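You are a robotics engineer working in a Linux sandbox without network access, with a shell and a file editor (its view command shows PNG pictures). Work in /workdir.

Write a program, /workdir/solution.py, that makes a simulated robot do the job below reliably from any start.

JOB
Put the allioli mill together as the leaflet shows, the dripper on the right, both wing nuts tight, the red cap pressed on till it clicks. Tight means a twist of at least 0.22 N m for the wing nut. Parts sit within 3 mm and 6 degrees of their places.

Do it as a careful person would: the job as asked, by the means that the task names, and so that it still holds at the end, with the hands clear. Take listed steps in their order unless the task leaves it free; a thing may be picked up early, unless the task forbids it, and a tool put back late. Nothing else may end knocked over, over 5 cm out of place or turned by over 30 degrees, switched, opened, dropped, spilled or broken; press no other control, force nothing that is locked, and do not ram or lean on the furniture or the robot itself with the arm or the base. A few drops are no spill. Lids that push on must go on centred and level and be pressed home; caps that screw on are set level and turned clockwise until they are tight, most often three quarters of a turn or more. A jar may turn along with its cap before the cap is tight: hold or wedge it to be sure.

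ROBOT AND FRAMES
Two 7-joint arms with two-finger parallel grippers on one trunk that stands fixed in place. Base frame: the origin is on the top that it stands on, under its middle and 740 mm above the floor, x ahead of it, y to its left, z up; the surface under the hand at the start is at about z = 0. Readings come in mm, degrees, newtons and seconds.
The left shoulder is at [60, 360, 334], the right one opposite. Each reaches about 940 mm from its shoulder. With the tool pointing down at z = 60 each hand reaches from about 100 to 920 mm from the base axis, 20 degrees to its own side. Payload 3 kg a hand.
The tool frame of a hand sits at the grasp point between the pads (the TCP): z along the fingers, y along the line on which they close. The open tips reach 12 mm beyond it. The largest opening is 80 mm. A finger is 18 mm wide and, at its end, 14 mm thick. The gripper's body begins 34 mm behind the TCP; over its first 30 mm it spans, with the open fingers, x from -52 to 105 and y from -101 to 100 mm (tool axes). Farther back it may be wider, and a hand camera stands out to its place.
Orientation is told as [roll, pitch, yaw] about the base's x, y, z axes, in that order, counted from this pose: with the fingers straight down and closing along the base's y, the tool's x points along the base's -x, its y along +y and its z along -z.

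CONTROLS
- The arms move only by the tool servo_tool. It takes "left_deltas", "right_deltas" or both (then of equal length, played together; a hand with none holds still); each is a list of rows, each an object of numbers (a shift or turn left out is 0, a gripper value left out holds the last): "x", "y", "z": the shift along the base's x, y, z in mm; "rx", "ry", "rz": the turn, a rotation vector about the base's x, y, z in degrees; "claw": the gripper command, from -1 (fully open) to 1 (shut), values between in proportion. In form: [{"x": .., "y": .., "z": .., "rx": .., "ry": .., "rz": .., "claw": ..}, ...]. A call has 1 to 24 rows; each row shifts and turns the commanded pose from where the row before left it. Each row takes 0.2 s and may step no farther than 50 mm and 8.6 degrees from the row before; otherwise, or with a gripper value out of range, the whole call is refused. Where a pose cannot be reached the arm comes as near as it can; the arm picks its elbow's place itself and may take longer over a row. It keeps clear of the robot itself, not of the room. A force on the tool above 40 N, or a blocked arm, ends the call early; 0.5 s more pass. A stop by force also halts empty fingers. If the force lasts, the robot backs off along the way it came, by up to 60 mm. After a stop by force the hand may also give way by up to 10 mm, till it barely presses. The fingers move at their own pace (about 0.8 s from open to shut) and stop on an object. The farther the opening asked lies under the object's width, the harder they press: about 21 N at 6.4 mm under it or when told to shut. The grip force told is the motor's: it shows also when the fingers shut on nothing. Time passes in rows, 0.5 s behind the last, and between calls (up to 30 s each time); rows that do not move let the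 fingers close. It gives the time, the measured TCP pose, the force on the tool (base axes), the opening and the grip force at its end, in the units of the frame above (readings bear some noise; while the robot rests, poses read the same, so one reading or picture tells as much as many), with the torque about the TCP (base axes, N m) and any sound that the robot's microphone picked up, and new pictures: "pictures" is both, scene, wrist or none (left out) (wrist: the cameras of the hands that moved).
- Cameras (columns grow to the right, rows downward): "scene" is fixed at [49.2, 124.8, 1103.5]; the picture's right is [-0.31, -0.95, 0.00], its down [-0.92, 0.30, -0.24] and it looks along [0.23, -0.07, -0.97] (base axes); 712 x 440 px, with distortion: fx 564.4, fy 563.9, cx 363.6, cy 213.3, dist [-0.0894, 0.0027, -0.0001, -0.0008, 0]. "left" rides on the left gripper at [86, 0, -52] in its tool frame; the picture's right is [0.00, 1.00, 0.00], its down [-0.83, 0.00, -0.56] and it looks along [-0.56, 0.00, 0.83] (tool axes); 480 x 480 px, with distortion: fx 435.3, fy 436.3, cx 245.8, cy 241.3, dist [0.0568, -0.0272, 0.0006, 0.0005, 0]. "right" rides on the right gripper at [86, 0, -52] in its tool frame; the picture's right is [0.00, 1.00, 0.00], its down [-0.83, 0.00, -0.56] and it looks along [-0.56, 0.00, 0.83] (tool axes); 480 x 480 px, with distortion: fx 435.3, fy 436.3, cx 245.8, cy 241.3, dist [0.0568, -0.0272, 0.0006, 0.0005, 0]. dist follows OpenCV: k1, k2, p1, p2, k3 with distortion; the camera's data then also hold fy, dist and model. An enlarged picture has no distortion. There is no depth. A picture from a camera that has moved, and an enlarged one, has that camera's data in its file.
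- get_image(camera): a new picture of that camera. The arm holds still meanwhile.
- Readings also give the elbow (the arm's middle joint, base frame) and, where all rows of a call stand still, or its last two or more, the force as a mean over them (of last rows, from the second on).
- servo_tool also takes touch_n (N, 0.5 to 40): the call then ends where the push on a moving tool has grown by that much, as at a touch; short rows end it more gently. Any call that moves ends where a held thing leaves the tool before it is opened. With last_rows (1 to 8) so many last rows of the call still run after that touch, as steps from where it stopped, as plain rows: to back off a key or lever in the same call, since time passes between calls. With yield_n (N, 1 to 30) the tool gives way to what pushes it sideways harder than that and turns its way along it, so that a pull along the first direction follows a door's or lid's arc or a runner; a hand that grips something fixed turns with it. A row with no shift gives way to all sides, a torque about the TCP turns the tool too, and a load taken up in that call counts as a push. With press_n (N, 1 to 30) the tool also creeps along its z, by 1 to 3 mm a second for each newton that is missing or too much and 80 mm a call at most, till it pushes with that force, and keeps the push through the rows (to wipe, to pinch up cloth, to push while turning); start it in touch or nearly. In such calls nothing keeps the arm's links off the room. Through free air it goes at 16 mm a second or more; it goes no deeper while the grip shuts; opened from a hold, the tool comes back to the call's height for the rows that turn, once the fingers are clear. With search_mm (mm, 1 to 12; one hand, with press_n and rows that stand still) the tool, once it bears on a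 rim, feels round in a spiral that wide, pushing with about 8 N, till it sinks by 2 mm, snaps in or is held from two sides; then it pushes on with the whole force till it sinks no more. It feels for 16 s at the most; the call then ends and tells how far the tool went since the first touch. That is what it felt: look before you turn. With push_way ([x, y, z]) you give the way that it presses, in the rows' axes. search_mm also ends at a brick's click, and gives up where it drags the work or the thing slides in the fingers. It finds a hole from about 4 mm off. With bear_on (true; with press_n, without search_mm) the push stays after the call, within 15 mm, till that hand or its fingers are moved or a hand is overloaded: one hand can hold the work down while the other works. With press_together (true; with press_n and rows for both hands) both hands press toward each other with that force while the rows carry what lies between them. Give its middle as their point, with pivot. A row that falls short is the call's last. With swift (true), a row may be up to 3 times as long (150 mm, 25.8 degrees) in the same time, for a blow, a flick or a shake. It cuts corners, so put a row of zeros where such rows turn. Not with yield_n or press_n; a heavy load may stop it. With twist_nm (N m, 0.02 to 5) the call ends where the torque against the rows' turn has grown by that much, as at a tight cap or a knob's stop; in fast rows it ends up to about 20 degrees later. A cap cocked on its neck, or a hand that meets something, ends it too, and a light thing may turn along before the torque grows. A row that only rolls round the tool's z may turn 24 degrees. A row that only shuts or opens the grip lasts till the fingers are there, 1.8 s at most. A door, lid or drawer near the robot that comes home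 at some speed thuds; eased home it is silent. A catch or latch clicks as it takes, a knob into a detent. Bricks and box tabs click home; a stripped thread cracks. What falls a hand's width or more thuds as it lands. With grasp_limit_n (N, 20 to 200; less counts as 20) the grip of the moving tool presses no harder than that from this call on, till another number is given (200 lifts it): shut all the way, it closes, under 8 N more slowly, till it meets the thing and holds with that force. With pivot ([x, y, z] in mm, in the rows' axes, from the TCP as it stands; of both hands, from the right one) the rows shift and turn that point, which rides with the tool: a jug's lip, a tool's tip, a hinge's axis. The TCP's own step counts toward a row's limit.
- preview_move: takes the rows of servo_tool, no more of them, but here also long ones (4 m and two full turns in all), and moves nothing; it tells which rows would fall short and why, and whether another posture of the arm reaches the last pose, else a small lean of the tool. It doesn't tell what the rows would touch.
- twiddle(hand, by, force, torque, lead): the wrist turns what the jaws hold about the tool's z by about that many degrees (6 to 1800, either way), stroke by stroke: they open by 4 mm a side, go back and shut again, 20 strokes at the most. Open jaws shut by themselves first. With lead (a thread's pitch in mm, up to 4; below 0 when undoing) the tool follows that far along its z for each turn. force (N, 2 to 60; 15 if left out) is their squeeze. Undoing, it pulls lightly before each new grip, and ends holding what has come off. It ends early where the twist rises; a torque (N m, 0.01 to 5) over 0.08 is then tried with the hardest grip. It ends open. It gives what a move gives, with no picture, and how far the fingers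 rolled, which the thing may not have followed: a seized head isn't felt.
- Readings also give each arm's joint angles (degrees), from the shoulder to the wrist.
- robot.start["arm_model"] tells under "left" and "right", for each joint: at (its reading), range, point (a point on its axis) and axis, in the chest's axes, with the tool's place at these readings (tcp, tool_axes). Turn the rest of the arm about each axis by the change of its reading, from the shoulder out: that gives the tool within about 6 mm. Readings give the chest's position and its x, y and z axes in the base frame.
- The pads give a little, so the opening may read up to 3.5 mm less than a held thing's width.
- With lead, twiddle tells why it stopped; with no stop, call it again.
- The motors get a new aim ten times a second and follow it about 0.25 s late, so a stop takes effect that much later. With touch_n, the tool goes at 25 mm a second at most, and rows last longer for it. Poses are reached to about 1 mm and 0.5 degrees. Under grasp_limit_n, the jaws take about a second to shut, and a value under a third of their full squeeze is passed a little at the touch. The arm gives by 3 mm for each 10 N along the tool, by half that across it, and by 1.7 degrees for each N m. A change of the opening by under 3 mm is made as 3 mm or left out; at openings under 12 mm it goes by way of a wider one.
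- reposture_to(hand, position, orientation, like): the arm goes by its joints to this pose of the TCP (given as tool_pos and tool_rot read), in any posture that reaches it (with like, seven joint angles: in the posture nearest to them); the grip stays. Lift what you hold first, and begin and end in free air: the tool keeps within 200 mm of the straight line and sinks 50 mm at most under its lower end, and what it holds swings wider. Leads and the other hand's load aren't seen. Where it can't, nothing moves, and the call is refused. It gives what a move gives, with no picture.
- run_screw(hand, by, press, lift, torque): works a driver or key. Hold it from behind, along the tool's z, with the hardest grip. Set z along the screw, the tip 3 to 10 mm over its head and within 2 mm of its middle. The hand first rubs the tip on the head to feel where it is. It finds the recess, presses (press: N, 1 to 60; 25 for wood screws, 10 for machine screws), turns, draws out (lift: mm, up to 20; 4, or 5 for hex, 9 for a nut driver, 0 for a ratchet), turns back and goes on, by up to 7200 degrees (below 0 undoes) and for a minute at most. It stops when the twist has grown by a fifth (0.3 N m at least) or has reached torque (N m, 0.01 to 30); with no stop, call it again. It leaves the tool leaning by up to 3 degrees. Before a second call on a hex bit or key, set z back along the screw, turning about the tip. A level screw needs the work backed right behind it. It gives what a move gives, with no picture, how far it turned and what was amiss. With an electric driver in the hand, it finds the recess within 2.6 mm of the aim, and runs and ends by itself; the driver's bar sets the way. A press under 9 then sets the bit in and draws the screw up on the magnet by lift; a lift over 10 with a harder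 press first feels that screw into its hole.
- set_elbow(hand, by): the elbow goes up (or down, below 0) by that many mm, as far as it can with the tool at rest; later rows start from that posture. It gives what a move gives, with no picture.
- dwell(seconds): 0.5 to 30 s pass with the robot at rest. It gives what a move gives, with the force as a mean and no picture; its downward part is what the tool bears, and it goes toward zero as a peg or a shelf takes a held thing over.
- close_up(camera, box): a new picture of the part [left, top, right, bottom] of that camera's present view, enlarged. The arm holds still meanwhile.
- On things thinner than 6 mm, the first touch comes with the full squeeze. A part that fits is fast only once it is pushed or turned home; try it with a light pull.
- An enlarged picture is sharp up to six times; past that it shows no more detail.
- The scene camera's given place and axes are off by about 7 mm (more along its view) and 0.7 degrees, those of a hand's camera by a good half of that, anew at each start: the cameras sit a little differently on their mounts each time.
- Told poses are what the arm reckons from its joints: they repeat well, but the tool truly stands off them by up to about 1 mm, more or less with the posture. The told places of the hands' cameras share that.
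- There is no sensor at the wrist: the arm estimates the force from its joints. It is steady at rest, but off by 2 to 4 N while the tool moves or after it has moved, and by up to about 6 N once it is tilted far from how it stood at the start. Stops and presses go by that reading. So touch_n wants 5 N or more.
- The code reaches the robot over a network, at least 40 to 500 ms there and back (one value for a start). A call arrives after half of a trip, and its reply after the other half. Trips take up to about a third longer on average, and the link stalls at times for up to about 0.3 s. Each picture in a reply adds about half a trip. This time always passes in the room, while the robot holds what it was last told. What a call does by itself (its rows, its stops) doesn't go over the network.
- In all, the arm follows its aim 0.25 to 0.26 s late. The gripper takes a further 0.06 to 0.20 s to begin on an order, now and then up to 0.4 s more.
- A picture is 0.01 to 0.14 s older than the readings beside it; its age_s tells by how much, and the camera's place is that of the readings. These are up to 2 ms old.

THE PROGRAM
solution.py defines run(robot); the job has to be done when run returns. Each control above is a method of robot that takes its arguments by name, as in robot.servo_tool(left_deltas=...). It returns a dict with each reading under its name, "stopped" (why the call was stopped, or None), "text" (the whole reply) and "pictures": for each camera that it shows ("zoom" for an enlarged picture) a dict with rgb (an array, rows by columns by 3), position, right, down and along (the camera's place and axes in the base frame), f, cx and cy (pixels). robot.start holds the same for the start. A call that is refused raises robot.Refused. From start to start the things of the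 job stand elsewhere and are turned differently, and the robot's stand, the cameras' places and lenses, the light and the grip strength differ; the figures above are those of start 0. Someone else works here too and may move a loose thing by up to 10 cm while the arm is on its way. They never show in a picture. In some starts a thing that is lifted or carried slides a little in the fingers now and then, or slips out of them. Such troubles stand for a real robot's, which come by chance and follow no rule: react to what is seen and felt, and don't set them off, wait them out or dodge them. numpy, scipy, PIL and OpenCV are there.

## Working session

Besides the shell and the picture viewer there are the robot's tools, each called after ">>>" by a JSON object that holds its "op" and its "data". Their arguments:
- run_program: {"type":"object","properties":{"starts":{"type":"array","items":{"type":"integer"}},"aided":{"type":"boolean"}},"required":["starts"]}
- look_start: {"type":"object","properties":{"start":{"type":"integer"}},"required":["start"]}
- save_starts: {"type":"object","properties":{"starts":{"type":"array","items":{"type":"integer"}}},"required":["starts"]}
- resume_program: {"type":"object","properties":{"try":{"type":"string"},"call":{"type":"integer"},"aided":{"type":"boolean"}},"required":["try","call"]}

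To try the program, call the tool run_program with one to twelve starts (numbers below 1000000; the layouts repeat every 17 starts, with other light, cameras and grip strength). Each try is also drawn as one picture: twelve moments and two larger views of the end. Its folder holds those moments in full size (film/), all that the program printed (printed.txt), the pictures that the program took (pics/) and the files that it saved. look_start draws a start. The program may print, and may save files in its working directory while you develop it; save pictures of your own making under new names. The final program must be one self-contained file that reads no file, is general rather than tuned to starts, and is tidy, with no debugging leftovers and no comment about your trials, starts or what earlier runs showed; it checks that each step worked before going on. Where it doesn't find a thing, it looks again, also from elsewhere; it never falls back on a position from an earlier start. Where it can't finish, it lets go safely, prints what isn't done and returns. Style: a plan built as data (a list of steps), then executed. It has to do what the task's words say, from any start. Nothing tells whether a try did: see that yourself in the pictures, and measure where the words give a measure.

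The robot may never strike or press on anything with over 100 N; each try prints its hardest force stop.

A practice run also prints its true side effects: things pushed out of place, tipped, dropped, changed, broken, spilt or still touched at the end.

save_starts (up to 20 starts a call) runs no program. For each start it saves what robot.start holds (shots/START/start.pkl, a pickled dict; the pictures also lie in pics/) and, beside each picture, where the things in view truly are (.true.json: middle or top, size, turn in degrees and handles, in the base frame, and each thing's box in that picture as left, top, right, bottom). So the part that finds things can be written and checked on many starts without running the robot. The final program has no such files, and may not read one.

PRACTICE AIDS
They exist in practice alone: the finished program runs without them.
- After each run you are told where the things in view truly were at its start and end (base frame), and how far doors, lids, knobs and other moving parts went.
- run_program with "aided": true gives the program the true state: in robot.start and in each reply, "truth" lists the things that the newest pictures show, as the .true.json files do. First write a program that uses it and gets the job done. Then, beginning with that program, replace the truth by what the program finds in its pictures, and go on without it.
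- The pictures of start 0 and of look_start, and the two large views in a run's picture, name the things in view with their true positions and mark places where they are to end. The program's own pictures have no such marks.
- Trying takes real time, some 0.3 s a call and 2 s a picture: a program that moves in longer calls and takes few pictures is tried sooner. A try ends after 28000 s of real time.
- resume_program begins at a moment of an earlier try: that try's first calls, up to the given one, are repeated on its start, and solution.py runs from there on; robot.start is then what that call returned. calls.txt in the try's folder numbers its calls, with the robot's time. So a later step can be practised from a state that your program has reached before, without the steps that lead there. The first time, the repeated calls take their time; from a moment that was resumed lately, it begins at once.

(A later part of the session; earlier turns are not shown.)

```bash
cd /workdir && cat src/60_room.py src/80_plan.py
```

```text
# ------------------------------------------------------ room and clearance

SAFE_HEIGHT = 300.0
HOVER = 60.0
PASSING_ROOM, LEAST_ROOM = 20.0, 2.0


def face(xs, ys, z, pitch=8.0):
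    return dots(*(np.linspace(*ends, int(np.ptp(ends) / pitch) + 2) for ends in (xs, ys)), z)


def shell(half_x, half_y, zs, x=0.0):
    """Points round the sides of a box."""
    xs = x - half_x, x + half_x
    return np.vstack([face(*sides, z) for z in zs for sides in (
        (xs, (-half_y, -half_y)), (xs, (half_y, half_y)), (xs[:1] * 2, (-half_y, half_y)),
        (xs[1:] * 2, (-half_y, half_y)))])


# The gripper's body, its plug box, the camera on its bracket and the wrist, in the tool's axes.
HAND_POINTS = np.unique(np.vstack([
    face((-21, 21), (-100, 100), -34), shell(25, 102, [-46]), shell(29, 102, [-60]),
    shell(33, 103, range(-76, -150, -18)),
    face((-52, -28), (-20, 20), -51), shell(12, 20, (-70, -96), -40),
    face((72, 116), (-22, 22), -60), face((32, 116), (-22, 22), -86),
    *[hoop([47], z) for z in range(-100, -300, -32)]]), axis=0)
BALL_POINTS = np.vstack([hoop([66 * np.cos(angle)], 66 * np.sin(angle))[::3] for angle in (-1.3, -0.9, -0.45, 0)])
# The forearm as a row of balls: how far back from the wrist, and how far towards the robot's middle.
FOREARM = np.array([(0, 0), (0, 38), (0, 76), (60, 72), (120, 60), (180, 30), (240, 5)])
UPPER_ARM_LENGTH, FOREARM_LENGTH = 327.0, 393.0


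def finger_points(opening):
    finger = np.vstack([face((-9, 9), (0, 14), 12, 5), face((-9, 9), (14, 14), -8, 5),
                        face((-10, 10), (27, 27), -26, 5)]) + (0, opening / 2, 0)
    return np.vstack([finger, finger * (1, -1, 1)])


def wrist_centre(hand, tool):
    """Where the forearm ends."""
    on_axis, axis = tool([0, 0, -207]), tool.R[:, 2]
    return on_axis - 88 * unit(np.cross(axis, np.cross((on_axis - hand.shoulder) * (1, 1, 0), axis)))


def forearm_points(hand, tool):
    """Points under the forearm, the elbow being up."""
    reach = wrist_centre(hand, tool) - hand.shoulder
    span, along, axis = np.linalg.norm(reach), unit(reach), tool.R[:, 2]
    cosine = (FOREARM_LENGTH ** 2 + span ** 2 - UPPER_ARM_LENGTH ** 2) / (2 * FOREARM_LENGTH * span)
    bend = np.arccos(np.clip(cosine, -1, 1)) + np.radians(12)
    ahead = np.cos(bend) * along - np.sin(bend) * unit(UP - along[2] * along)
    left = unit(np.cross(ahead + 0.3 * unit(reach * (1, 1, 0)), axis))
    left = left if left @ np.cross(UP, along) > 0 else -left
    wrist = tool([0, 0, -207]) - 88 * np.cross(axis, left)
    return np.vstack([centre + BALL_POINTS for centre in wrist - FOREARM @ np.array([ahead, hand.side * left])])


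def body_points(hand, tool):
    return np.vstack([tool(HAND_POINTS), forearm_points(hand, tool)])


def bulk_points(kind):
    """Points on the undersides of a thing's bulk."""
    return np.vstack([hoop([solid.radius, solid.radius / 2], solid.bottom, solid[:2]) if isinstance(solid, Drum)
                      else face((-solid.half[0], solid.half[0]), (-solid.half[1], solid.half[1]), -solid.half[2])
                      + solid.middle for solid in kind.bulk])


class Thing:
    """A thing in the room, where it was last seen or put; seat: where it was last meant to go."""

    def __init__(self, kind, pose, loose=False):
        self.loose, self.lost, self.seat, self.failed_tools = loose, False, None, []
        self.become(kind, pose)

    def become(self, kind, pose):
        self.kind, self.pose = kind, pose
        extents = np.array([(np.hypot(solid.x, solid.y) + solid.radius, solid.top) if isinstance(solid, Drum) else
                            (np.hypot(*np.add(np.abs(solid.middle), solid.half)[:2]),
                             solid.middle[2] + (solid.half[1] if solid.slope else solid.half[2]))
                            for solid in kind.bulk])
        self.radius, self.height = extents.max(0)

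    def near(self, points, reach):
        """Those of the points that may lie within reach of this thing."""
        points = points[points[:, 2] < self.pose.p[2] + self.height + reach]
        return points[((points[:, :2] - self.pose.p[:2]) ** 2).sum(1) < (self.radius + reach) ** 2]

    def distance(self, points):
        """From the nearest of the points to this thing's bulk, which counts as reaching down to the table."""
        local = self.pose.local(points)
        nearest = np.inf
        for solid in self.kind.bulk:
            if isinstance(solid, Drum):
                beyond = np.stack([np.hypot(local[:, 0] - solid.x, local[:, 1] - solid.y) - solid.radius,
                                   local[:, 2] - solid.top])
            else:
                x, y, z = ((local - solid.middle) @ turn([solid.slope, 0, 0])).T
                beyond = np.stack([abs(x), abs(y), z]) - np.array(solid.half)[:, None]
            gaps = np.sqrt((np.maximum(beyond, 0) ** 2).sum(0)) + np.minimum(beyond.max(0), 0)
            nearest = gaps.min(initial=nearest)
        return nearest


class Grasp(namedtuple('Grasp', 'thing hand pinch yaw lean side offset', defaults=(0, 0, 1, 0.0))):
    """A way for a hand to take a thing. offset: of the hand's middle, along the line on which it closes."""

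    def tool_at(self, pose):
        """The tool's pose, for the thing at that pose."""
        pinch, yaw = self.pinch, self.yaw + (pose.yaw if self.pinch.yaws else 0)
        tips = 12 * np.cos(np.radians(self.lean)) + 11 * abs(np.sin(np.radians(self.lean)))
        point = pose([pinch.at, 0, max(pinch.height, pinch.floor + tips)])
        point[2] = max(point[2], 1.5 + tips)
        return Pose(point + (self.side * pinch.rim + self.offset) * direction(yaw + 90),
                    turn(-self.side * pinch.slant * direction(yaw)) @ tool_axes(yaw, self.lean))

    @property
    def tool(self):
        return self.tool_at(self.thing.pose)

    @property
    def opening(self):
        return min(80.0, self.pinch.width + 2 * (self.pinch.margin + abs(self.offset)))


class Room:
    """The things on the table and the room that they leave to the hands."""

    def __init__(self, hands):
        self.things = [Thing(ARM_FOOT, Pose(hand.shoulder * (1, 1, 0))) for hand in hands] + [Thing(MAST, Pose())]

    def add(self, kind, pose, loose=False):
        self.things.append(Thing(kind, pose, loose))
        return self.things[-1]

    def all(self, kind):
        return [thing for thing in self.things if thing.kind.name == kind.name]

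    def clearance(self, points, skip=(), enough=25.0):
        for thing in self.things:
            near = () if thing in skip else thing.near(points, max(enough, 0.0))
            if len(near):
                enough = min(enough, thing.distance(near))
        return enough

    def blockers(self, around, skip=()):
        """Shapes near a point that may hide something there."""
        return [(thing.kind.shape, thing.pose) for thing in self.things
                if thing.kind.shape and thing not in skip and thing.distance(around[None]) < 130]

    def hand_room(self, hand, tool, opening, touching):
        """How much room a hand has at a pose and on its way there; the fingers may come close to some things."""
        room = 25.0
        for pose in (backed_off(tool, back) for back in (0, 25, HOVER)):
            body = body_points(hand, pose)
            room = self.clearance(body, [hand.load], min(room, body[:, 2].min()))
            room = self.clearance(pose(finger_points(opening)), touching, room - 3) + 3
            if room < LEAST_ROOM:
                break
        return room

    def is_open(self, hand, start, goal, room=PASSING_ROOM):
        """Whether the hand and its load keep that much room to everything between two poses, and clear the table."""
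        carried = finger_points(hand.opening)
        if hand.load:
            carried = np.vstack([carried, hand.grip(bulk_points(hand.load.kind))])
        sweep = (np.vstack([body_points(hand, pose), pose(carried)])
                 for pose in [start] + hand.glide(start, goal, 10 + room, 15.0))
        return all(points[:, 2].min() > room / 3 and self.clearance(points, [hand.load]) > room for points in sweep)

    def arches(self, hand, start, goal):
        """Yields waypoints that lead up, over whatever is in between and down to the goal, the lowest first."""
        heights = np.arange(min(start.p[2], goal.p[2]), SAFE_HEIGHT + 100, 20.0)
        for height, room in [(height, PASSING_ROOM) for height in heights] + [(SAFE_HEIGHT + 40, LEAST_ROOM)]:
            tops = [pose.raised(max(0.0, height - pose.p[2])) for pose in (start, goal)]
            if self.is_open(hand, *tops, room):
                yield [start, *tops, goal]

    def route(self, hand, goal, then=()):
        """Waypoints to the goal that the arm can follow, or None. A leaning hand may have to back out first."""
        starts, back = [hand.aim], backed_off(hand.aim, HOVER)
        if hand.load and hand.grasp.lean and self.is_open(hand, hand.aim, back, 0.5):
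            starts.append(back)
        for start in starts:
            for waypoints in islice(self.arches(hand, start, goal), 2):
                if hand.can_reach(*waypoints, *then):
                    return waypoints
        return None


def backed_off(tool, distance):
    return tool.nudged([0, 0, -distance, 0, 0, 0])


def strain(hand, tool):
    """How awkward it is for an arm to go up and down at a pose: 0 when easy, above 1 when hardly possible."""
    span = np.hypot(*(wrist_centre(hand, tool) - hand.shoulder)[:2])
    across = -hand.side * (tool.p[1] - hand.shoulder[1])
    return (max(0.0, 245 - span) / 17 + max(0.0, span - 620) / 60 + max(0.0, across - 450) / 250
            + max(0.0, abs(hand.wrist_turn(tool)) - 120) / 30)


def crowding(room):
    return np.inf if room < LEAST_ROOM else max(0.0, 20 - room) / 12 + max(0.0, 7 - room) / 2


def cheapest(offers, surcharge):
    """Yields (cost, option), the cheapest first; an offer's surcharge is worked out only once it matters."""
    priced = []
    for index, (cost, option) in enumerate(sorted(offers, key=lambda offer: offer[0]) + [(np.inf, None)]):
        while priced and priced[0][0] < cost:
            yield heapq.heappop(priced)[::2]
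        if option is not None:
            heapq.heappush(priced, (cost + surcharge(option), index, option))


# -------------------------------------------------------------------- plan

Mount = namedtuple('Mount', 'name kind hand onto at depth facing twirl slack tilt finish',
                   defaults=(0.0, 2.5, 5.0, None))
Mount.__doc__ = """Fit a part. onto, at: the part that takes it (None: the base) and the place on that;
depth: how far it goes on; facing: the hand's best yaw against the base; twirl: the cost of any other turn
than the leaflet's; slack: how far it may stand proud before the finish; tilt: how far it may lean afterwards."""
Tighten = namedtuple('Tighten', 'name nut hand')
LineUp = namedtuple('LineUp', 'name crank hand')
ACTIONS = {Mount: Fitter.mount, Tighten: Fitter.tighten, LineUp: Fitter.line_up}

PLAN = [
    Mount('mortar', MORTAR, 'left', None, (0, 0, 18), depth=7, facing=0),
    Mount('splash ring', RING, 'left', 'mortar', (0, 0, 55), depth=7, facing=0),
    Mount('bridge', BRIDGE, 'left', None, (0, 0, POST_TOP), depth=26, facing=0, twirl=np.inf),
    Mount('left wing nut', NUT, 'right', None, (-POST_X, 0, STUD_TOP - 6), depth=6, facing=90, slack=2, tilt=8),
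    Tighten('left nut tight', 'left wing nut', 'right'),
    Mount('right wing nut', NUT, 'right', None, (POST_X, 0, STUD_TOP - 6), depth=6, facing=90, slack=2, tilt=8),
    Tighten('right nut tight', 'right wing nut', 'right'),
    Mount('beater', BEATER, 'right', 'bridge', (0, 0, -69), depth=83, facing=135, twirl=6),
    Mount('dripper', DRIPPER, 'right', 'bridge', (DRIPPER_X, 0, -8), depth=22, facing=180, slack=3),
    Mount('dripper lid', LID, 'right', 'dripper', (0, 0, 55), depth=7, facing=180, slack=4, finish=Fitter.press_home),
    # The crank sags towards its knob until the cap holds it down.
    Mount('crank', CRANK, 'right', 'beater', (0, 0, 143), depth=21, facing=180, twirl=np.inf, tilt=10),
    Mount('red cap', CAP, 'right', 'beater', (0, 0, 154), depth=10, facing=180, slack=5, finish=Fitter.click_on),
    LineUp('crank to the left', 'crank', 'right'),
]


def run(robot):
    fitter, left_to_do = Fitter(robot), list(PLAN)
    try:
        fitter.survey()
        for step in PLAN:
            fitter.perform(ACTIONS[type(step)], step)
            left_to_do.pop(0)
    except fitter.mishaps as mishap:
        print(mishap)
    fitter.stand_down()
    print('Not done: ' + ', '.join(step.name for step in left_to_do) if left_to_do else 'The mill is put together.')
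```

```bash
cd /workdir && sed -n 1,310p src/70_skills.py
```

```text
# ------------------------------------------------------------------ skills

CAMERA_AT, CAMERA_ALONG = np.array([86.0, 0.0, -52.0]), np.array([-0.56, 0.0, 0.83])
DOWNWARD_LEAN = 34.0
OVERVIEW_HEIGHT = 410.0
LIFT, LOOK_GAP = 12.0, 14.0
ATTEMPTS = 10
NUT_FREE, NUT_DRIVE = 52.0, 21.0  # openings: clear of the wings, and just clear of the boss
WING_LAG = 40.0                   # how far the wings trail the fingers that drive them
NUT_STOP, NUT_TIGHT = 0.45, 0.55  # N m as read; the arm's reading may be 0.2 N m too high
CRANK_PLAY = 5.0


def looking_at(point, yaw, lean, distance):
    """The tool's pose that has the hand camera look at the point."""
    axes = tool_axes(yaw, lean)
    return Pose(point - axes @ (CAMERA_AT + distance * CAMERA_ALONG), axes)


def serves(grasp, fitting_hand):
    """Whether the thing can be fitted or turned up in that grasp, without being put down first."""
    kind = grasp.thing.kind
    return grasp.lean in grasp.pinch.leans and bool(grasp.hand is fitting_hand or kind.lying or kind.sunk > 0)


class Fitter:
    """Finds the parts, fetches them and fits them, keeping track of where everything is."""

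    def __init__(self, robot):
        self.mishaps = Trouble, robot.Refused
        self.hands = {name: Hand(robot, name) for name in ('left', 'right')}
        self.room = Room(self.hands.values())
        self.base = None
        self.fitted = {}

    # ---- finding things

    def survey(self):
        """Finds the mill's base, calibrates both hand cameras on it and maps the table."""
        for hand in self.hands.values():
            hand.home = Pose([380, 320 * hand.side, OVERVIEW_HEIGHT], tool_axes(0, DOWNWARD_LEAN))
            hand.berth = hand.home.shifted((-40, 190 * hand.side, 40))
            hand.move(hand.pose.raised(max(0.0, OVERVIEW_HEIGHT - hand.pose.p[2])), hand.home)
        self.find_base()
        middles, sides = [], []
        for hand in self.hands.values():
            self.calibrate(hand)
            hand.move(Pose(self.base.pose.p + (40, 0, OVERVIEW_HEIGHT), tool_axes(0, 20)))
            middles.append(hand.look())
            hand.home = Pose(self.base.pose.p + (80, 300 * hand.side, OVERVIEW_HEIGHT), hand.home.R)
            self.retire(hand, hand.home)
            sides.append(hand.look())
        self.discover(LEAFLET, middles[-1:])
        further = ([self.look_from(*lookout)] for lookout in self.lookouts(self.base.pose.p))
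        for views in chain([sides, middles], zip(middles + sides), further):
            if self.take_stock(views):
                break

    def take_stock(self, views):
        """Adds to the map what the views show; tells whether nothing is missing any more."""
        for kind in STOCK:
            self.discover(kind, views)
        return all(len(self.room.all(kind)) == kind.count for kind in STOCK)

    def find_base(self):
        hand = self.hands['left']
        for x, y in ((360, 30), (360, 200), (360, -120), (480, 30)):
            hand.move(Pose([x, y, OVERVIEW_HEIGHT], hand.home.R))
            for match in seek([hand.look()], BASE):
                self.base = self.room.add(BASE, Pose.upright(*match.pose.p, wrap(match.pose.yaw + 90, 180) - 90))
                return
        raise Trouble("the mill's base was not found")

    def calibrate(self, hand):
        """Finds how the camera sits on the hand, and where the base stands as this arm reckons."""
        base = self.base.pose
        views = []
        for yaw, lean, distance in ((20, 15, 290), (-45, 30, 260), (-90, 0, 280), (-135, -10, 320), (-180, 10, 280)):
            hand.move(looking_at(base([0, 0, 60]), yaw * hand.side, lean, distance))
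            views.append(hand.look())

        def standing(change):
            return base.nudged([*change[6:9], 0, 0, change[9]])

        sights = [Sight(view, BASE.shape, lambda change, told=view.told:
                        told.nudged(change[:6]).inverse() @ standing(change), sunk=BASE.sunk) for view in views]
        change = align(sights, (4, 4, 8, 0.5, 0.5, 0.5, 6, 6, 0.5, 1))
        if np.median([sight.support(change)[0] for sight in sights]) < FOUND:
            raise Trouble('the %s camera does not show the base clearly' % hand.name)
        hand.mount = change[:6]
        hand.mill = self.base.pose = standing(change)

    def vacancy(self, kind):
        """A test for poses at which a thing of that kind would rest on something and not inside anything."""
        others = [thing for thing in self.room.things
                  if not thing.lost and not (kind.rest and thing.kind in (HOLDER, BRIDGE_REST))]

        def is_free(pose):
            foot = pose(kind.tints[0][1].mean(0) * (1, 1, 0))[None]
            borne = any(thing.distance(foot) < 1.5 for thing in others if not thing.loose)
            return (borne or pose.p[2] in (0, kind.rest)) and all(thing.distance(foot + 5 * UP) > 3 for thing in others)

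        return is_free

    def discover(self, kind, views):
        """Looks for things of that kind that are not on the map yet."""
        missing = kind.count - len(self.room.all(kind))
        if not missing:
            return
        for match in seek(views, kind, kind.rest, missing, self.vacancy(kind)):
            self.room.add(kind, match.pose, loose=bool(kind.pinches))
            if kind is BRIDGE:
                self.room.add(BRIDGE_REST, match.pose.raised(-BRIDGE.rest))
            if kind in (BEATER, DRIPPER) and self.room.all(BEATER) and self.room.all(DRIPPER):
                self.add_holder(*self.room.all(BEATER), *self.room.all(DRIPPER))

    def add_holder(self, beater, dripper):
        """The holder stands under these two. The beater's turn hardly shows from afar; it hangs in line with it."""
        beater.pose = Pose.upright(*beater.pose.p, heading(beater.pose.p - dripper.pose.p))
        self.room.add(HOLDER, beater.pose @ Pose([-BEATER_SOCKET, 0, -BEATER.rest]))

    def relocate(self, thing, view, spread, close_by=False):
        """Updates a resting thing's place from the view; tells whether it is there."""
        kind = thing.kind if close_by else thing.kind._replace(guesses=())
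        match = fit_turned([view], kind, thing.pose, resting_spread(kind, spread),
                           self.room.blockers(thing.pose.p, [thing]), kind.sunk)
        if match.support > FOUND:
            thing.pose = match.pose
        return match.support > FOUND

    def identify(self, thing, view):
        """The (kind, match) that may show a lost thing, however it lies and whatever it lies on, the best first."""
        part = part_of(thing.kind)
        kinds = [lying(part, *attitude) for attitude in part.falls.attitudes] if part.falls else []
        cases = list(product(kinds + [part] * (part.sunk < 0), (0, BASE_TOP, BRIDGE_TOP)))
        if part.rest or not cases:
            cases.append((part, part.rest))
        found = [(kind, match) for kind, height in cases
                 for match in seek([view], kind, height, is_free=self.vacancy(kind))]
        if not part.falls:
            found += [(propped(part), match) for match in seek_propped(view, part) if match.pose.tilt > 4]
        if thing.seat:
            match = fit_turned([view], part, thing.seat, (6, 6, 4, 6, 6, 8 if part.period else 0),
                               self.room.blockers(thing.seat.p, [thing]), part.sunk)
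            found.append((part, with_colours(match, [view], part._replace(tints=part.tints[:1]))))
        return sorted((case for case in found if case[1].support > FOUND), key=lambda case: -case[1].support)

    def search(self, thing, hand, view):
        """Looks for a lost thing in the view, and makes sure of it in an enlarged picture."""
        thing.lost, tried = True, []
        for kind, match in self.identify(thing, view):
            points = match.pose(kind.shape.points)
            middle = view.project(points.mean(0))
            if len(tried) < 3 and all(np.linalg.norm(middle - other) > 30 for other in tried):
                tried.append(middle)
                for kind, match in self.identify(thing, hand.look_closely(view, points))[:1]:
                    if match.support > SURE:
                        thing.become(kind, match.pose)
                        thing.lost = False
                        return

    def refresh(self, hand, view):
        """Follows the things in view that have moved."""
        for thing in [thing for thing in self.room.things if thing.loose]:
            spots, blockers = thing.pose(thing.kind.tints[0][1]), self.room.blockers(thing.pose.p, [thing])
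            if not thing.lost and view.covered(spots, blockers).mean() < 0.3:
                thing.lost = not self.relocate(thing, view, 3)
        for thing in [thing for thing in self.room.things if thing.lost]:
            self.search(thing, hand, view)

    def lookouts(self, near):
        """Hands and their poses that overlook the whole table between them, those near a point first."""
        return sorted(((hand, hand.home.shifted((x, y * hand.side, 0)))
                       for hand, x, y in product(self.hands.values(), (-60, 80), (120, -80, -260))),
                      key=lambda lookout: np.linalg.norm(lookout[1](CAMERA_AT) - near))

    def look_from(self, hand, lookout):
        self.work_with(hand)
        self.retire(hand, lookout)
        hand.open_to(80)
        return hand.look()

    def locate(self, kind, fitting_hand):
        """The loose things of that kind. Looks from home and, while any is missing, from other places."""
        near = next((thing.pose.p for thing in self.room.all(kind) if thing.lost), fitting_hand.home.p)
        for hand, lookout in [(fitting_hand, fitting_hand.home)] + self.lookouts(near):
            view = self.look_from(hand, lookout)
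            self.refresh(hand, view)
            self.discover(kind, [view])
            things = [thing for thing in self.room.all(kind) if thing.loose and not thing.lost]
            if things and not any(thing.lost for thing in self.room.all(kind)):
                break
        if not things:
            raise Trouble('the %s was not found' % kind.name)
        return things

    # ---- keeping the arms out of each other's way

    def retire(self, hand, goal):
        """Sends the empty hand to a pose high above the table."""
        if hand.aim.gap(goal)[0] > 5:
            rise = hand.aim.raised(max(0.0, SAFE_HEIGHT - hand.aim.p[2]))
            hand.move(*(self.room.route(hand, goal) or (rise, goal)))
            hand.straighten()

    def park(self, hand):
        self.retire(hand, hand.berth)

    def work_with(self, hand):
        """Has the other hand wait aside, and takes the base's place as this one reckons it."""
        for other in self.hands.values():
            if other is not hand:
                self.park(other)
        self.base.pose = hand.mill

    def unfold(self, hand):
        """Where the arm has had to swing its elbow aside: moves away from the shoulder and raises it again."""
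        if hand.elbow_swing() > 100:
            out = hand.shoulder + 380 * unit((hand.aim.p - hand.shoulder) * (1, 1, 0))
            route = self.room.route(hand, Pose([out[0], out[1], SAFE_HEIGHT], hand.aim.R))
            if route:
                hand.move(*route, step=30.0)
                hand.raise_elbow()

    # ---- fetching

    def grasps(self, thing, fitting_hand):
        """Yields (cost, way to take the thing), the best first.
        A light thing may be taken off the hand's middle: the closing finger rakes it in."""
        offers, detour = [], 3 if thing.kind.lying else 2
        for hand, (rank, pinch) in product(self.hands.values(), enumerate(thing.kind.pinches)):
            for yaw, lean, side in product(pinch.yaws or range(0, 360, 15), LEANS, (1, -1) if pinch.rim else (1,)):
                grasp = Grasp(thing, hand, pinch, yaw, lean, side)
                tool = grasp.tool
                cost = (2 * strain(hand, tool) + abs(lean) / 40 + abs(hand.wrist_turn(tool)) / 900 + 0.15 * rank
                        + 0.8 * (hand is not fitting_hand) + detour * (not serves(grasp, fitting_hand))
                        + 8 * bool(pinch.rim) * abs(direction(yaw + 90) @ thing.pose.R[:, 2])
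                        + sum(np.less(tool.gap(failed), (30, 20)).all() for failed in thing.failed_tools))
                for offset in np.array([0, -1, 1, -0.5, 0.5]) * pinch.rake if pinch.rake else (0,):
                    offers.append((cost + (1.5 + abs(offset) / 30) * bool(offset), grasp._replace(offset=offset)))
        return cheapest([offer for offer in offers if offer[0] < 10],
                        lambda grasp: crowding(self.room.hand_room(grasp.hand, grasp.tool, grasp.opening, [thing])))

    def approach(self, things, fitting_hand):
        """Brings the best suited hand above the handiest of the things; returns its grasp."""
        offers = heapq.merge(*(self.grasps(thing, fitting_hand) for thing in things), key=lambda offer: offer[0])
        for _, grasp in islice(offers, 80):
            hand, tool = grasp.hand, grasp.tool
            self.work_with(hand)
            inward = 3 * unit((hand.shoulder - tool.p) * (1, 1, 0))
            route = self.room.route(hand, backed_off(tool, HOVER), then=[tool.shifted(inward), tool.raised(LIFT)])
            if route:
                hand.grasp = grasp
                hand.open_to(grasp.opening)
                hand.move(*route)
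                return grasp
        raise Trouble('the %s is out of reach' % things[0].kind.name)

    def hover(self, things, fitting_hand):
        """Approaches one of the things until a look from close by bears the grasp out; returns that grasp."""
        for _ in range(4):
            grasp = self.approach(things, fitting_hand)
            thing, planned, view = grasp.thing, grasp.tool, grasp.hand.look()
            if not self.relocate(thing, view, 3, close_by=True):
                thing.failed_tools.append(planned)
                self.search(thing, grasp.hand, view)
            elif np.less(planned.gap(grasp.tool), (3.5, 5)).all():
                return grasp
            if thing.lost:
                break
        raise Trouble('the %s is not where it was' % thing.kind.name)

    def pick(self, grasp):
        """Takes the thing under the hand and lifts it a little."""
        thing, hand, pinch = grasp[:3]
        thing.failed_tools.append(grasp.tool)
        thing.lost = True
        hand.feel(backed_off(grasp.tool, 40), 5.0)
        if hand.feel(grasp.tool, 5.0) and hand.pose.gap(grasp.tool)[0] > 2.5:
            raise Trouble('the fingers met something beside the %s' % thing.kind.name)
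        self.relocate(thing, hand.look(), 1)
        hand.settle(grasp.tool)
        hand.open_to(0)
        if not hand.has_grip():
            raise Trouble('the %s is not between the fingers' % thing.kind.name)
        thing.failed_tools.pop()
        thing.lost = False
        if not pinch.leans:
            thing.pose = Pose.upright(*thing.pose.p[:2], thing.pose(thing.kind.shape.points)[:, 2].min(), thing.pose.yaw)
        hand.load, hand.grasp, hand.grip = thing, grasp._replace(offset=0.0), hand.pose.inverse() @ thing.pose
        if not pinch.rim:
            hand.grip.p[1] -= hand.grip([pinch.at, 0, pinch.height])[1]
        hand.move(hand.aim.raised(LIFT), step=6.0)

    def turn_up(self, hand):
        """Reckons the fallen part in the hand as turned up, as far as the hand can lean the other way.
        One that cannot stand on the table is turned right up and fitted in the same grasp."""
        thing, grasp = hand.load, hand.grasp
        part, attitude, tilt, spin = thing.kind.lying
        direct = part.sunk > 0 and tilt < 120
        reach = tilt if direct else max(abs(grasp.lean - lean) for lean in LOW_LEANS)
        swings = [tilt] + [tilt - lower for lower, _ in part.falls.attitudes if lower < tilt]
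        swing = max((swing for swing in swings if swing <= reach), default=reach)
        lean = grasp.lean - np.sign(grasp.lean) * swing
        thing.become(part if swing == tilt else lying(part, tilt - swing, spin), thing.pose)
        hand.grip = hand.grip @ attitude @ (thing.kind.lying.pose.inverse() if thing.kind.lying else Pose())
        hand.grasp = grasp._replace(lean=lean, pinch=grasp.pinch._replace(leans=(lean,) * direct))
```

```bash
cd /workdir && sed -n 311,620p src/70_skills.py
```

```text
    def study_load(self, hand):
        """Measures how the held thing sits in the fingers, where it may have slid; returns the views used."""
        kind, pose, view = hand.load.kind, hand.pose @ hand.grip, hand.look()
        points = pose(kind.shape.points)
        views = [view, hand.look_closely(view, np.vstack([points, points - (LOOK_GAP + 8) * UP]))]
        about = Pose.upright(*hand.pose.p, hand_yaw(hand.pose))
        spread = (1, 1, 1, 2, 2, 3) if hand.grasp.pinch.rim else (2, 0.5, 1, 0.7, 2, 8 if kind is NUT else 1.5)
        match = fit_turned(views, kind, pose, spread, about=about)
        slid = fit(views[:1], kind.shape, pose, np.maximum(spread, (4, 0, 4, 0, 8, 0)), about=about)
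        slid = fit(views, kind.shape, slid.pose, spread, about=about)
        match = slid if slid.support > match.support + 0.04 else match
        if match.support < FOUND - 0.1:
            raise Trouble('the %s is not seen in the hand' % kind.name)
        hand.grip = hand.pose.inverse() @ match.pose
        return views

    def carry(self, hand, pose, above):
        """Brings the held thing to that height above a pose; tells whether the arm could do it."""
        tool = pose @ hand.grip.inverse()
        route = self.room.route(hand, tool.raised(above), then=[tool])
        if route:
            hand.move(*route, step=30.0)
        return bool(route)

    def put_down(self, hand, pose):
        """Stands the held thing at that pose; tells whether the arm could get there."""
        thing = hand.load
        if not self.carry(hand, pose, max(0.0, thing.kind.sunk) + LOOK_GAP):
            return False
        hand.feel(pose.raised(-0.5) @ hand.grip.inverse(), 2.0, force=6.0)
        self.let_go(hand, pose)
        thing.lost = bool(thing.kind.lying)
        return True

    def let_go(self, hand, pose):
        """Opens the fingers on a thing that rests at that pose and draws back."""
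        hand.load.pose, hand.load = pose, None
        hand.open_to(hand.grasp.opening)
        hand.move(backed_off(hand.aim, 15), step=7.5)
        hand.move(backed_off(hand.aim, HOVER - 15), step=25.0)

    def free_spots(self, hand, fitting_hand):
        """Yields (cost, pose on the table from which the held thing can be taken properly), the best first."""
        thing, offers = hand.load, []
        next_grasps = [Grasp(thing, fitting_hand, pinch, yaw, lean) for pinch in thing.kind.pinches[:2]
                       for yaw in pinch.yaws or range(0, 360, 45) for lean in pinch.leans[:1]]
        for x, y in product(range(-160, 181, 20), range(-400, 401, 25)):
            place = self.base.pose.p * (1, 1, 0) + (x, y, 0)
            cost = (3 * strain(fitting_hand, Pose(place + 15 * UP, tool_axes(0)))
                    + thing.pose.gap(Pose(place))[0] / 250)
            if cost < 3.5 and self.room.clearance(place[None], [thing], 50) >= 50:
                for swing in range(0, 360, 30):
                    pose = Pose.upright(*place, thing.pose.yaw + swing)
                    tool = pose @ hand.grip.inverse()
                    offers.append((cost + 2 * strain(hand, tool) + hand.aim.gap(tool)[1] / 400, pose))

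        def surcharge(pose):
            room = self.room.hand_room(hand, pose @ hand.grip.inverse(), hand.grasp.opening, [thing])
            cost = crowding(min(room, self.room.clearance(pose(bulk_points(thing.kind)), [thing], 40) / 2))
            return cost if cost == np.inf else cost + min(
                2 * strain(fitting_hand, grasp.tool_at(pose))
                + crowding(self.room.hand_room(fitting_hand, grasp.tool_at(pose), grasp.opening, [thing]))
                for grasp in next_grasps) if next_grasps else cost

        return cheapest(offers, surcharge)

    def set_aside(self, hand, fitting_hand):
        """Puts the held thing down where it is easy to take."""
        if not any(self.put_down(hand, pose) for _, pose in islice(self.free_spots(hand, fitting_hand), 20)):
            raise Trouble('there is no free spot for the %s' % hand.load.kind.name)

    def fetch(self, kind, fitting_hand):
        """Returns the hand that now holds a loose thing of that kind the way that it is fitted."""
        for _ in range(ATTEMPTS):
            for hand in self.hands.values():
                if hand.load and hand.load.kind.lying and serves(hand.grasp, fitting_hand):
                    self.turn_up(hand)
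                if hand.load and serves(hand.grasp, fitting_hand):
                    return hand
                if hand.load:
                    self.set_aside(hand, fitting_hand)
            self.pick(self.hover(self.locate(kind, fitting_hand), fitting_hand))
        raise Trouble('the %s cannot be taken upright' % kind.name)

    # ---- fitting

    def under(self, step):
        return self.fitted[step.onto] if step.onto else self.base

    def seat_of(self, step):
        """Where the step's part belongs, given where the part under it is."""
        return self.under(step).pose @ Pose(step.at)

    def bring(self, step, hand):
        """Carries the part to just above its seat; returns the part's turn against the seat."""
        seat, offers = self.seat_of(step), []
        for swing in range(0, 360, 15 if step.twirl < np.inf else step.kind.period):
            tool = seat.spun(swing) @ hand.grip.inverse()
            askew = abs(wrap(hand_yaw(tool) - self.base.pose.yaw - step.facing))
            twirl = step.twirl if swing % (step.kind.period or 360) else 0
            offers.append((2 * strain(hand, tool) + askew / 30 + twirl, (swing, tool)))
        touching, opening = [hand.load, self.fitted.get(step.onto)], hand.grasp.opening
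        offers = cheapest(offers, lambda option: crowding(self.room.hand_room(hand, option[1], opening, touching)))
        for _, (swing, _) in islice(offers, 8):
            if self.carry(hand, seat.spun(swing), step.depth + LOOK_GAP):
                return swing
        raise Trouble('the seat of the %s is out of reach' % step.kind.name)

    def aim(self, step, hand, swing):
        """Measures part and seat in one picture; returns the tool's pose that seats the part."""
        views, under = self.study_load(hand), self.under(step)
        blockers = self.room.blockers(under.pose.p, [under, hand.load])
        match = fit_turned(views, under.kind, under.pose, (1, 1, 0, 0, 0, 3 if under.kind is BEATER else 0),
                           blockers + [(hand.load.kind.shape, hand.pose @ hand.grip)])
        if match.support > FOUND:
            under.pose = match.pose
        return self.seat_of(step).spun(swing) @ hand.grip.inverse()

    def insert(self, step, hand):
        """Lowers the held part onto its seat, feeling round for the way in where it bears on a rim."""
        self.unfold(hand)
        swing = self.bring(step, hand)
        for _ in range(3):
            goal = self.aim(step, hand, swing)
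            if goal.gap(hand.aim)[1] > 90:
                raise Trouble('the %s is held the wrong way round' % step.kind.name)
            hand.clicked = False
            hand.move(goal.raised(step.depth + 3), step=6.0)
            hand.settle(goal.raised(step.depth + 3))
            if step.depth < 30 or not hand.feel(goal.raised(15), 4.0, force=6.0):
                hand.feel(goal.raised(-2.5), 2.0, force=6.0)
            print('   short %.1f' % (hand.pose.p[2] - goal.p[2]))
            for seconds, search in ((1.0, {}), (0.4, {'search_mm': 3})):
                if hand.pose.p[2] > goal.p[2] + step.slack and hand.has_grip():
                    hand.press(10, seconds, **search)
            if not hand.has_grip():
                raise Trouble('the %s has slipped out' % step.kind.name)
            if hand.pose.p[2] < goal.p[2] + step.slack:
                if hand.pose.gap(goal)[1] > 1.5:
                    hand.move(Pose(hand.aim.p, goal.R))
                return
            hand.move(hand.aim.raised(goal.p[2] + step.depth + LOOK_GAP - hand.aim.p[2]), step=6.0)
        raise Trouble('the %s does not go into its place' % step.kind.name)

    def measure(self, hand, thing):
        """The pose of a thing on the mill, seen by the hand above it."""
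        views, blockers = [hand.look()], self.room.blockers(thing.pose.p, [thing])
        spread = np.array([1.5, 1.5, 2, 2, 3, 6 if thing.kind.period else 0])
        match = fit_turned(views, thing.kind, thing.pose, spread, blockers)
        if match.support < FOUND + 0.2:
            match = best_of([match, fit_turned(views, thing.kind, thing.pose, 3 * spread, blockers)])
        if match.support < FOUND:
            raise Trouble('the %s is not seen in its place' % thing.kind.name)
        return match.pose

    def mount(self, step):
        """Fetches a part, fits it and checks how it sits."""
        hand = self.fetch(step.kind, self.hands[step.hand])
        thing = hand.load
        thing.seat = self.seat_of(step)
        self.insert(step, hand)
        if step.finish:
            step.finish(self, step, hand)
        seat = self.seat_of(step)
        self.let_go(hand, seat.spun((hand.pose @ hand.grip).yaw - seat.yaw) if thing.kind is NUT else seat)
        pose = self.measure(hand, thing)
        print('   CHECK', np.round(pose.p - seat.p, 1), round(pose.tilt, 1), round(wrap(pose.yaw - self.base.pose.yaw), 1))
        if np.greater(pose.gap(thing.pose), (3, 90)).any() or pose.tilt > step.tilt:
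            thing.pose = pose
            raise Trouble('the %s does not sit properly' % step.name)
        thing.loose, self.fitted[step.name] = False, thing

    def press_home(self, step, hand):
        hand.press(15, 2)

    def click_on(self, step, hand):
        """Presses, ever harder, until the click is heard."""
        for force in (15, 22, 30):
            hand.press(force, 2)
            if hand.clicked:
                return
        raise Trouble('the %s does not click' % step.name)

    def line_up(self, step):
        """Turns the crank, and the beater with it, until it lies along the bridge."""
        hand, crank = self.hands[step.hand], self.fitted[step.crank]
        grasp = hand.grasp = Grasp(crank, hand, CRANK.pinches[0], 180)
        for _ in range(3):
            hand.open_to(grasp.opening)
            hand.move(backed_off(grasp.tool, HOVER), step=20.0)
            crank.pose = self.measure(hand, crank)
            error = wrap(self.base.pose.yaw - crank.pose.yaw)
            print('   CHECK crank', round(error, 1), round(crank.pose.tilt, 1))
            if abs(error) < 2.5:
                return
            hand.move(backed_off(grasp.tool, HOVER))
            if hand.feel(grasp.tool, 5.0):
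                raise Trouble('the fingers met something beside the crank')
            hand.open_to(0)
            for angle in (error + np.sign(error) * CRANK_PLAY, error):
                hand.move(grasp.tool_at(crank.pose.spun(angle)))
            crank.pose = crank.pose.spun(error)
        raise Trouble('the crank does not line up')

    def tighten(self, step):
        """Runs a wing nut down in half turns, the fingers standing round its boss and driving the wings."""
        hand, nut = self.hands[step.hand], self.fitted[step.nut]
        centre = nut.pose.p * (1, 1, 0) + (BRIDGE_TOP + 17) * UP
        middle = -hand.wrist_turn(Pose(centre, tool_axes(0)))

        def at(yaw):
            return Pose(centre, tool_axes(middle + yaw))

        first = wrap(self.measure(hand, nut).yaw - middle - 50, 180) + 50
        hand.roll(NUT_FREE, at(first).raised(30), 8.0)
        if hand.feel(at(first), 5.0):
            raise Trouble('the fingers met something beside the wing nut')
        for start in [first] + [90 + WING_LAG / 2] * 19:
            hand.roll(NUT_FREE, at(start), 23.0)
            if self.drive_wings(hand, at(-90 - WING_LAG / 2)):
                break
        else:
            raise Trouble('the wing nut does not get tight')
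        nut.pose = Pose.upright(*centre[:2], BRIDGE_TOP, hand_yaw(hand.pose) + WING_LAG)
        hand.roll(NUT_FREE, hand.aim.spun(-10), 10.0)
        hand.move(hand.aim.raised(HOVER), step=15.0)
        pose = self.measure(hand, nut)
        print('   CHECK', np.round(pose.p - nut.pose.p, 1), round(pose.tilt, 1))
        if pose.p[2] > nut.pose.p[2] + 2:
            raise Trouble('the wing nut is not down on the bridge')
        nut.pose = nut.pose.spun(pose.yaw - nut.pose.yaw)

    def drive_wings(self, hand, end):
        """One stroke. Where it meets resistance it goes on in small steps; tells whether the nut is tight."""
        if hand.roll(NUT_DRIVE, end, 12.0, twist_nm=NUT_STOP):
            for pose in hand.glide(hand.aim, end, 5.0, 4.0):
                hand.play(rows_through([hand.aim, pose]), pose)
                if hand.twist() > NUT_TIGHT:
                    return True
        return False

    # ---- mishaps

    def perform(self, action, step):
        """Carries a step out, starting it over where something goes wrong."""
        for attempt in range(ATTEMPTS):
            try:
                if attempt:
                    self.recover()
                return action(self, step)
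            except self.mishaps as mishap:
                print('%s: %s' % (step.name, mishap))
        raise Trouble('gave up at the step "%s"' % step.name)

    def recover(self):
        for hand in self.hands.values():
            self.draw_back(hand)

    def draw_back(self, hand):
        """Notes a part that has slipped out, and takes the hand back from what it may touch."""
        if hand.load:
            hand.open_to(0)
            if hand.has_grip():
                hand.feel(hand.aim.raised(LIFT), 4.0, force=15.0)
                return
            hand.load.pose = Pose(hand.pose.p * (1, 1, 0))
            hand.load.lost, hand.load = True, None
        if hand.grasp and hand.pose.p[2] < SAFE_HEIGHT and not self.room.is_open(hand, hand.aim, hand.aim):
            hand.open_to(max(hand.opening, hand.grasp.opening))
            hand.move(backed_off(hand.aim, HOVER), step=15.0)

    def stand_down(self):
        """Puts back whatever is still held and takes both hands away from the mill."""
        for hand in self.hands.values():
            for move in (self.draw_back, self.put_back, self.lay_down, self.park):
                try:
                    move(hand)
                except self.mishaps as mishap:
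                    print(mishap)

    def put_back(self, hand):
        if hand.load:
            self.put_down(hand, hand.load.pose)

    def lay_down(self, hand):
        """Lowers what is still held until it bears on something, and lets go."""
        if hand.load:
            hand.feel(hand.aim.raised(-hand.aim.p[2]), 4.0, force=6.0)
            self.let_go(hand, hand.pose @ hand.grip)
```

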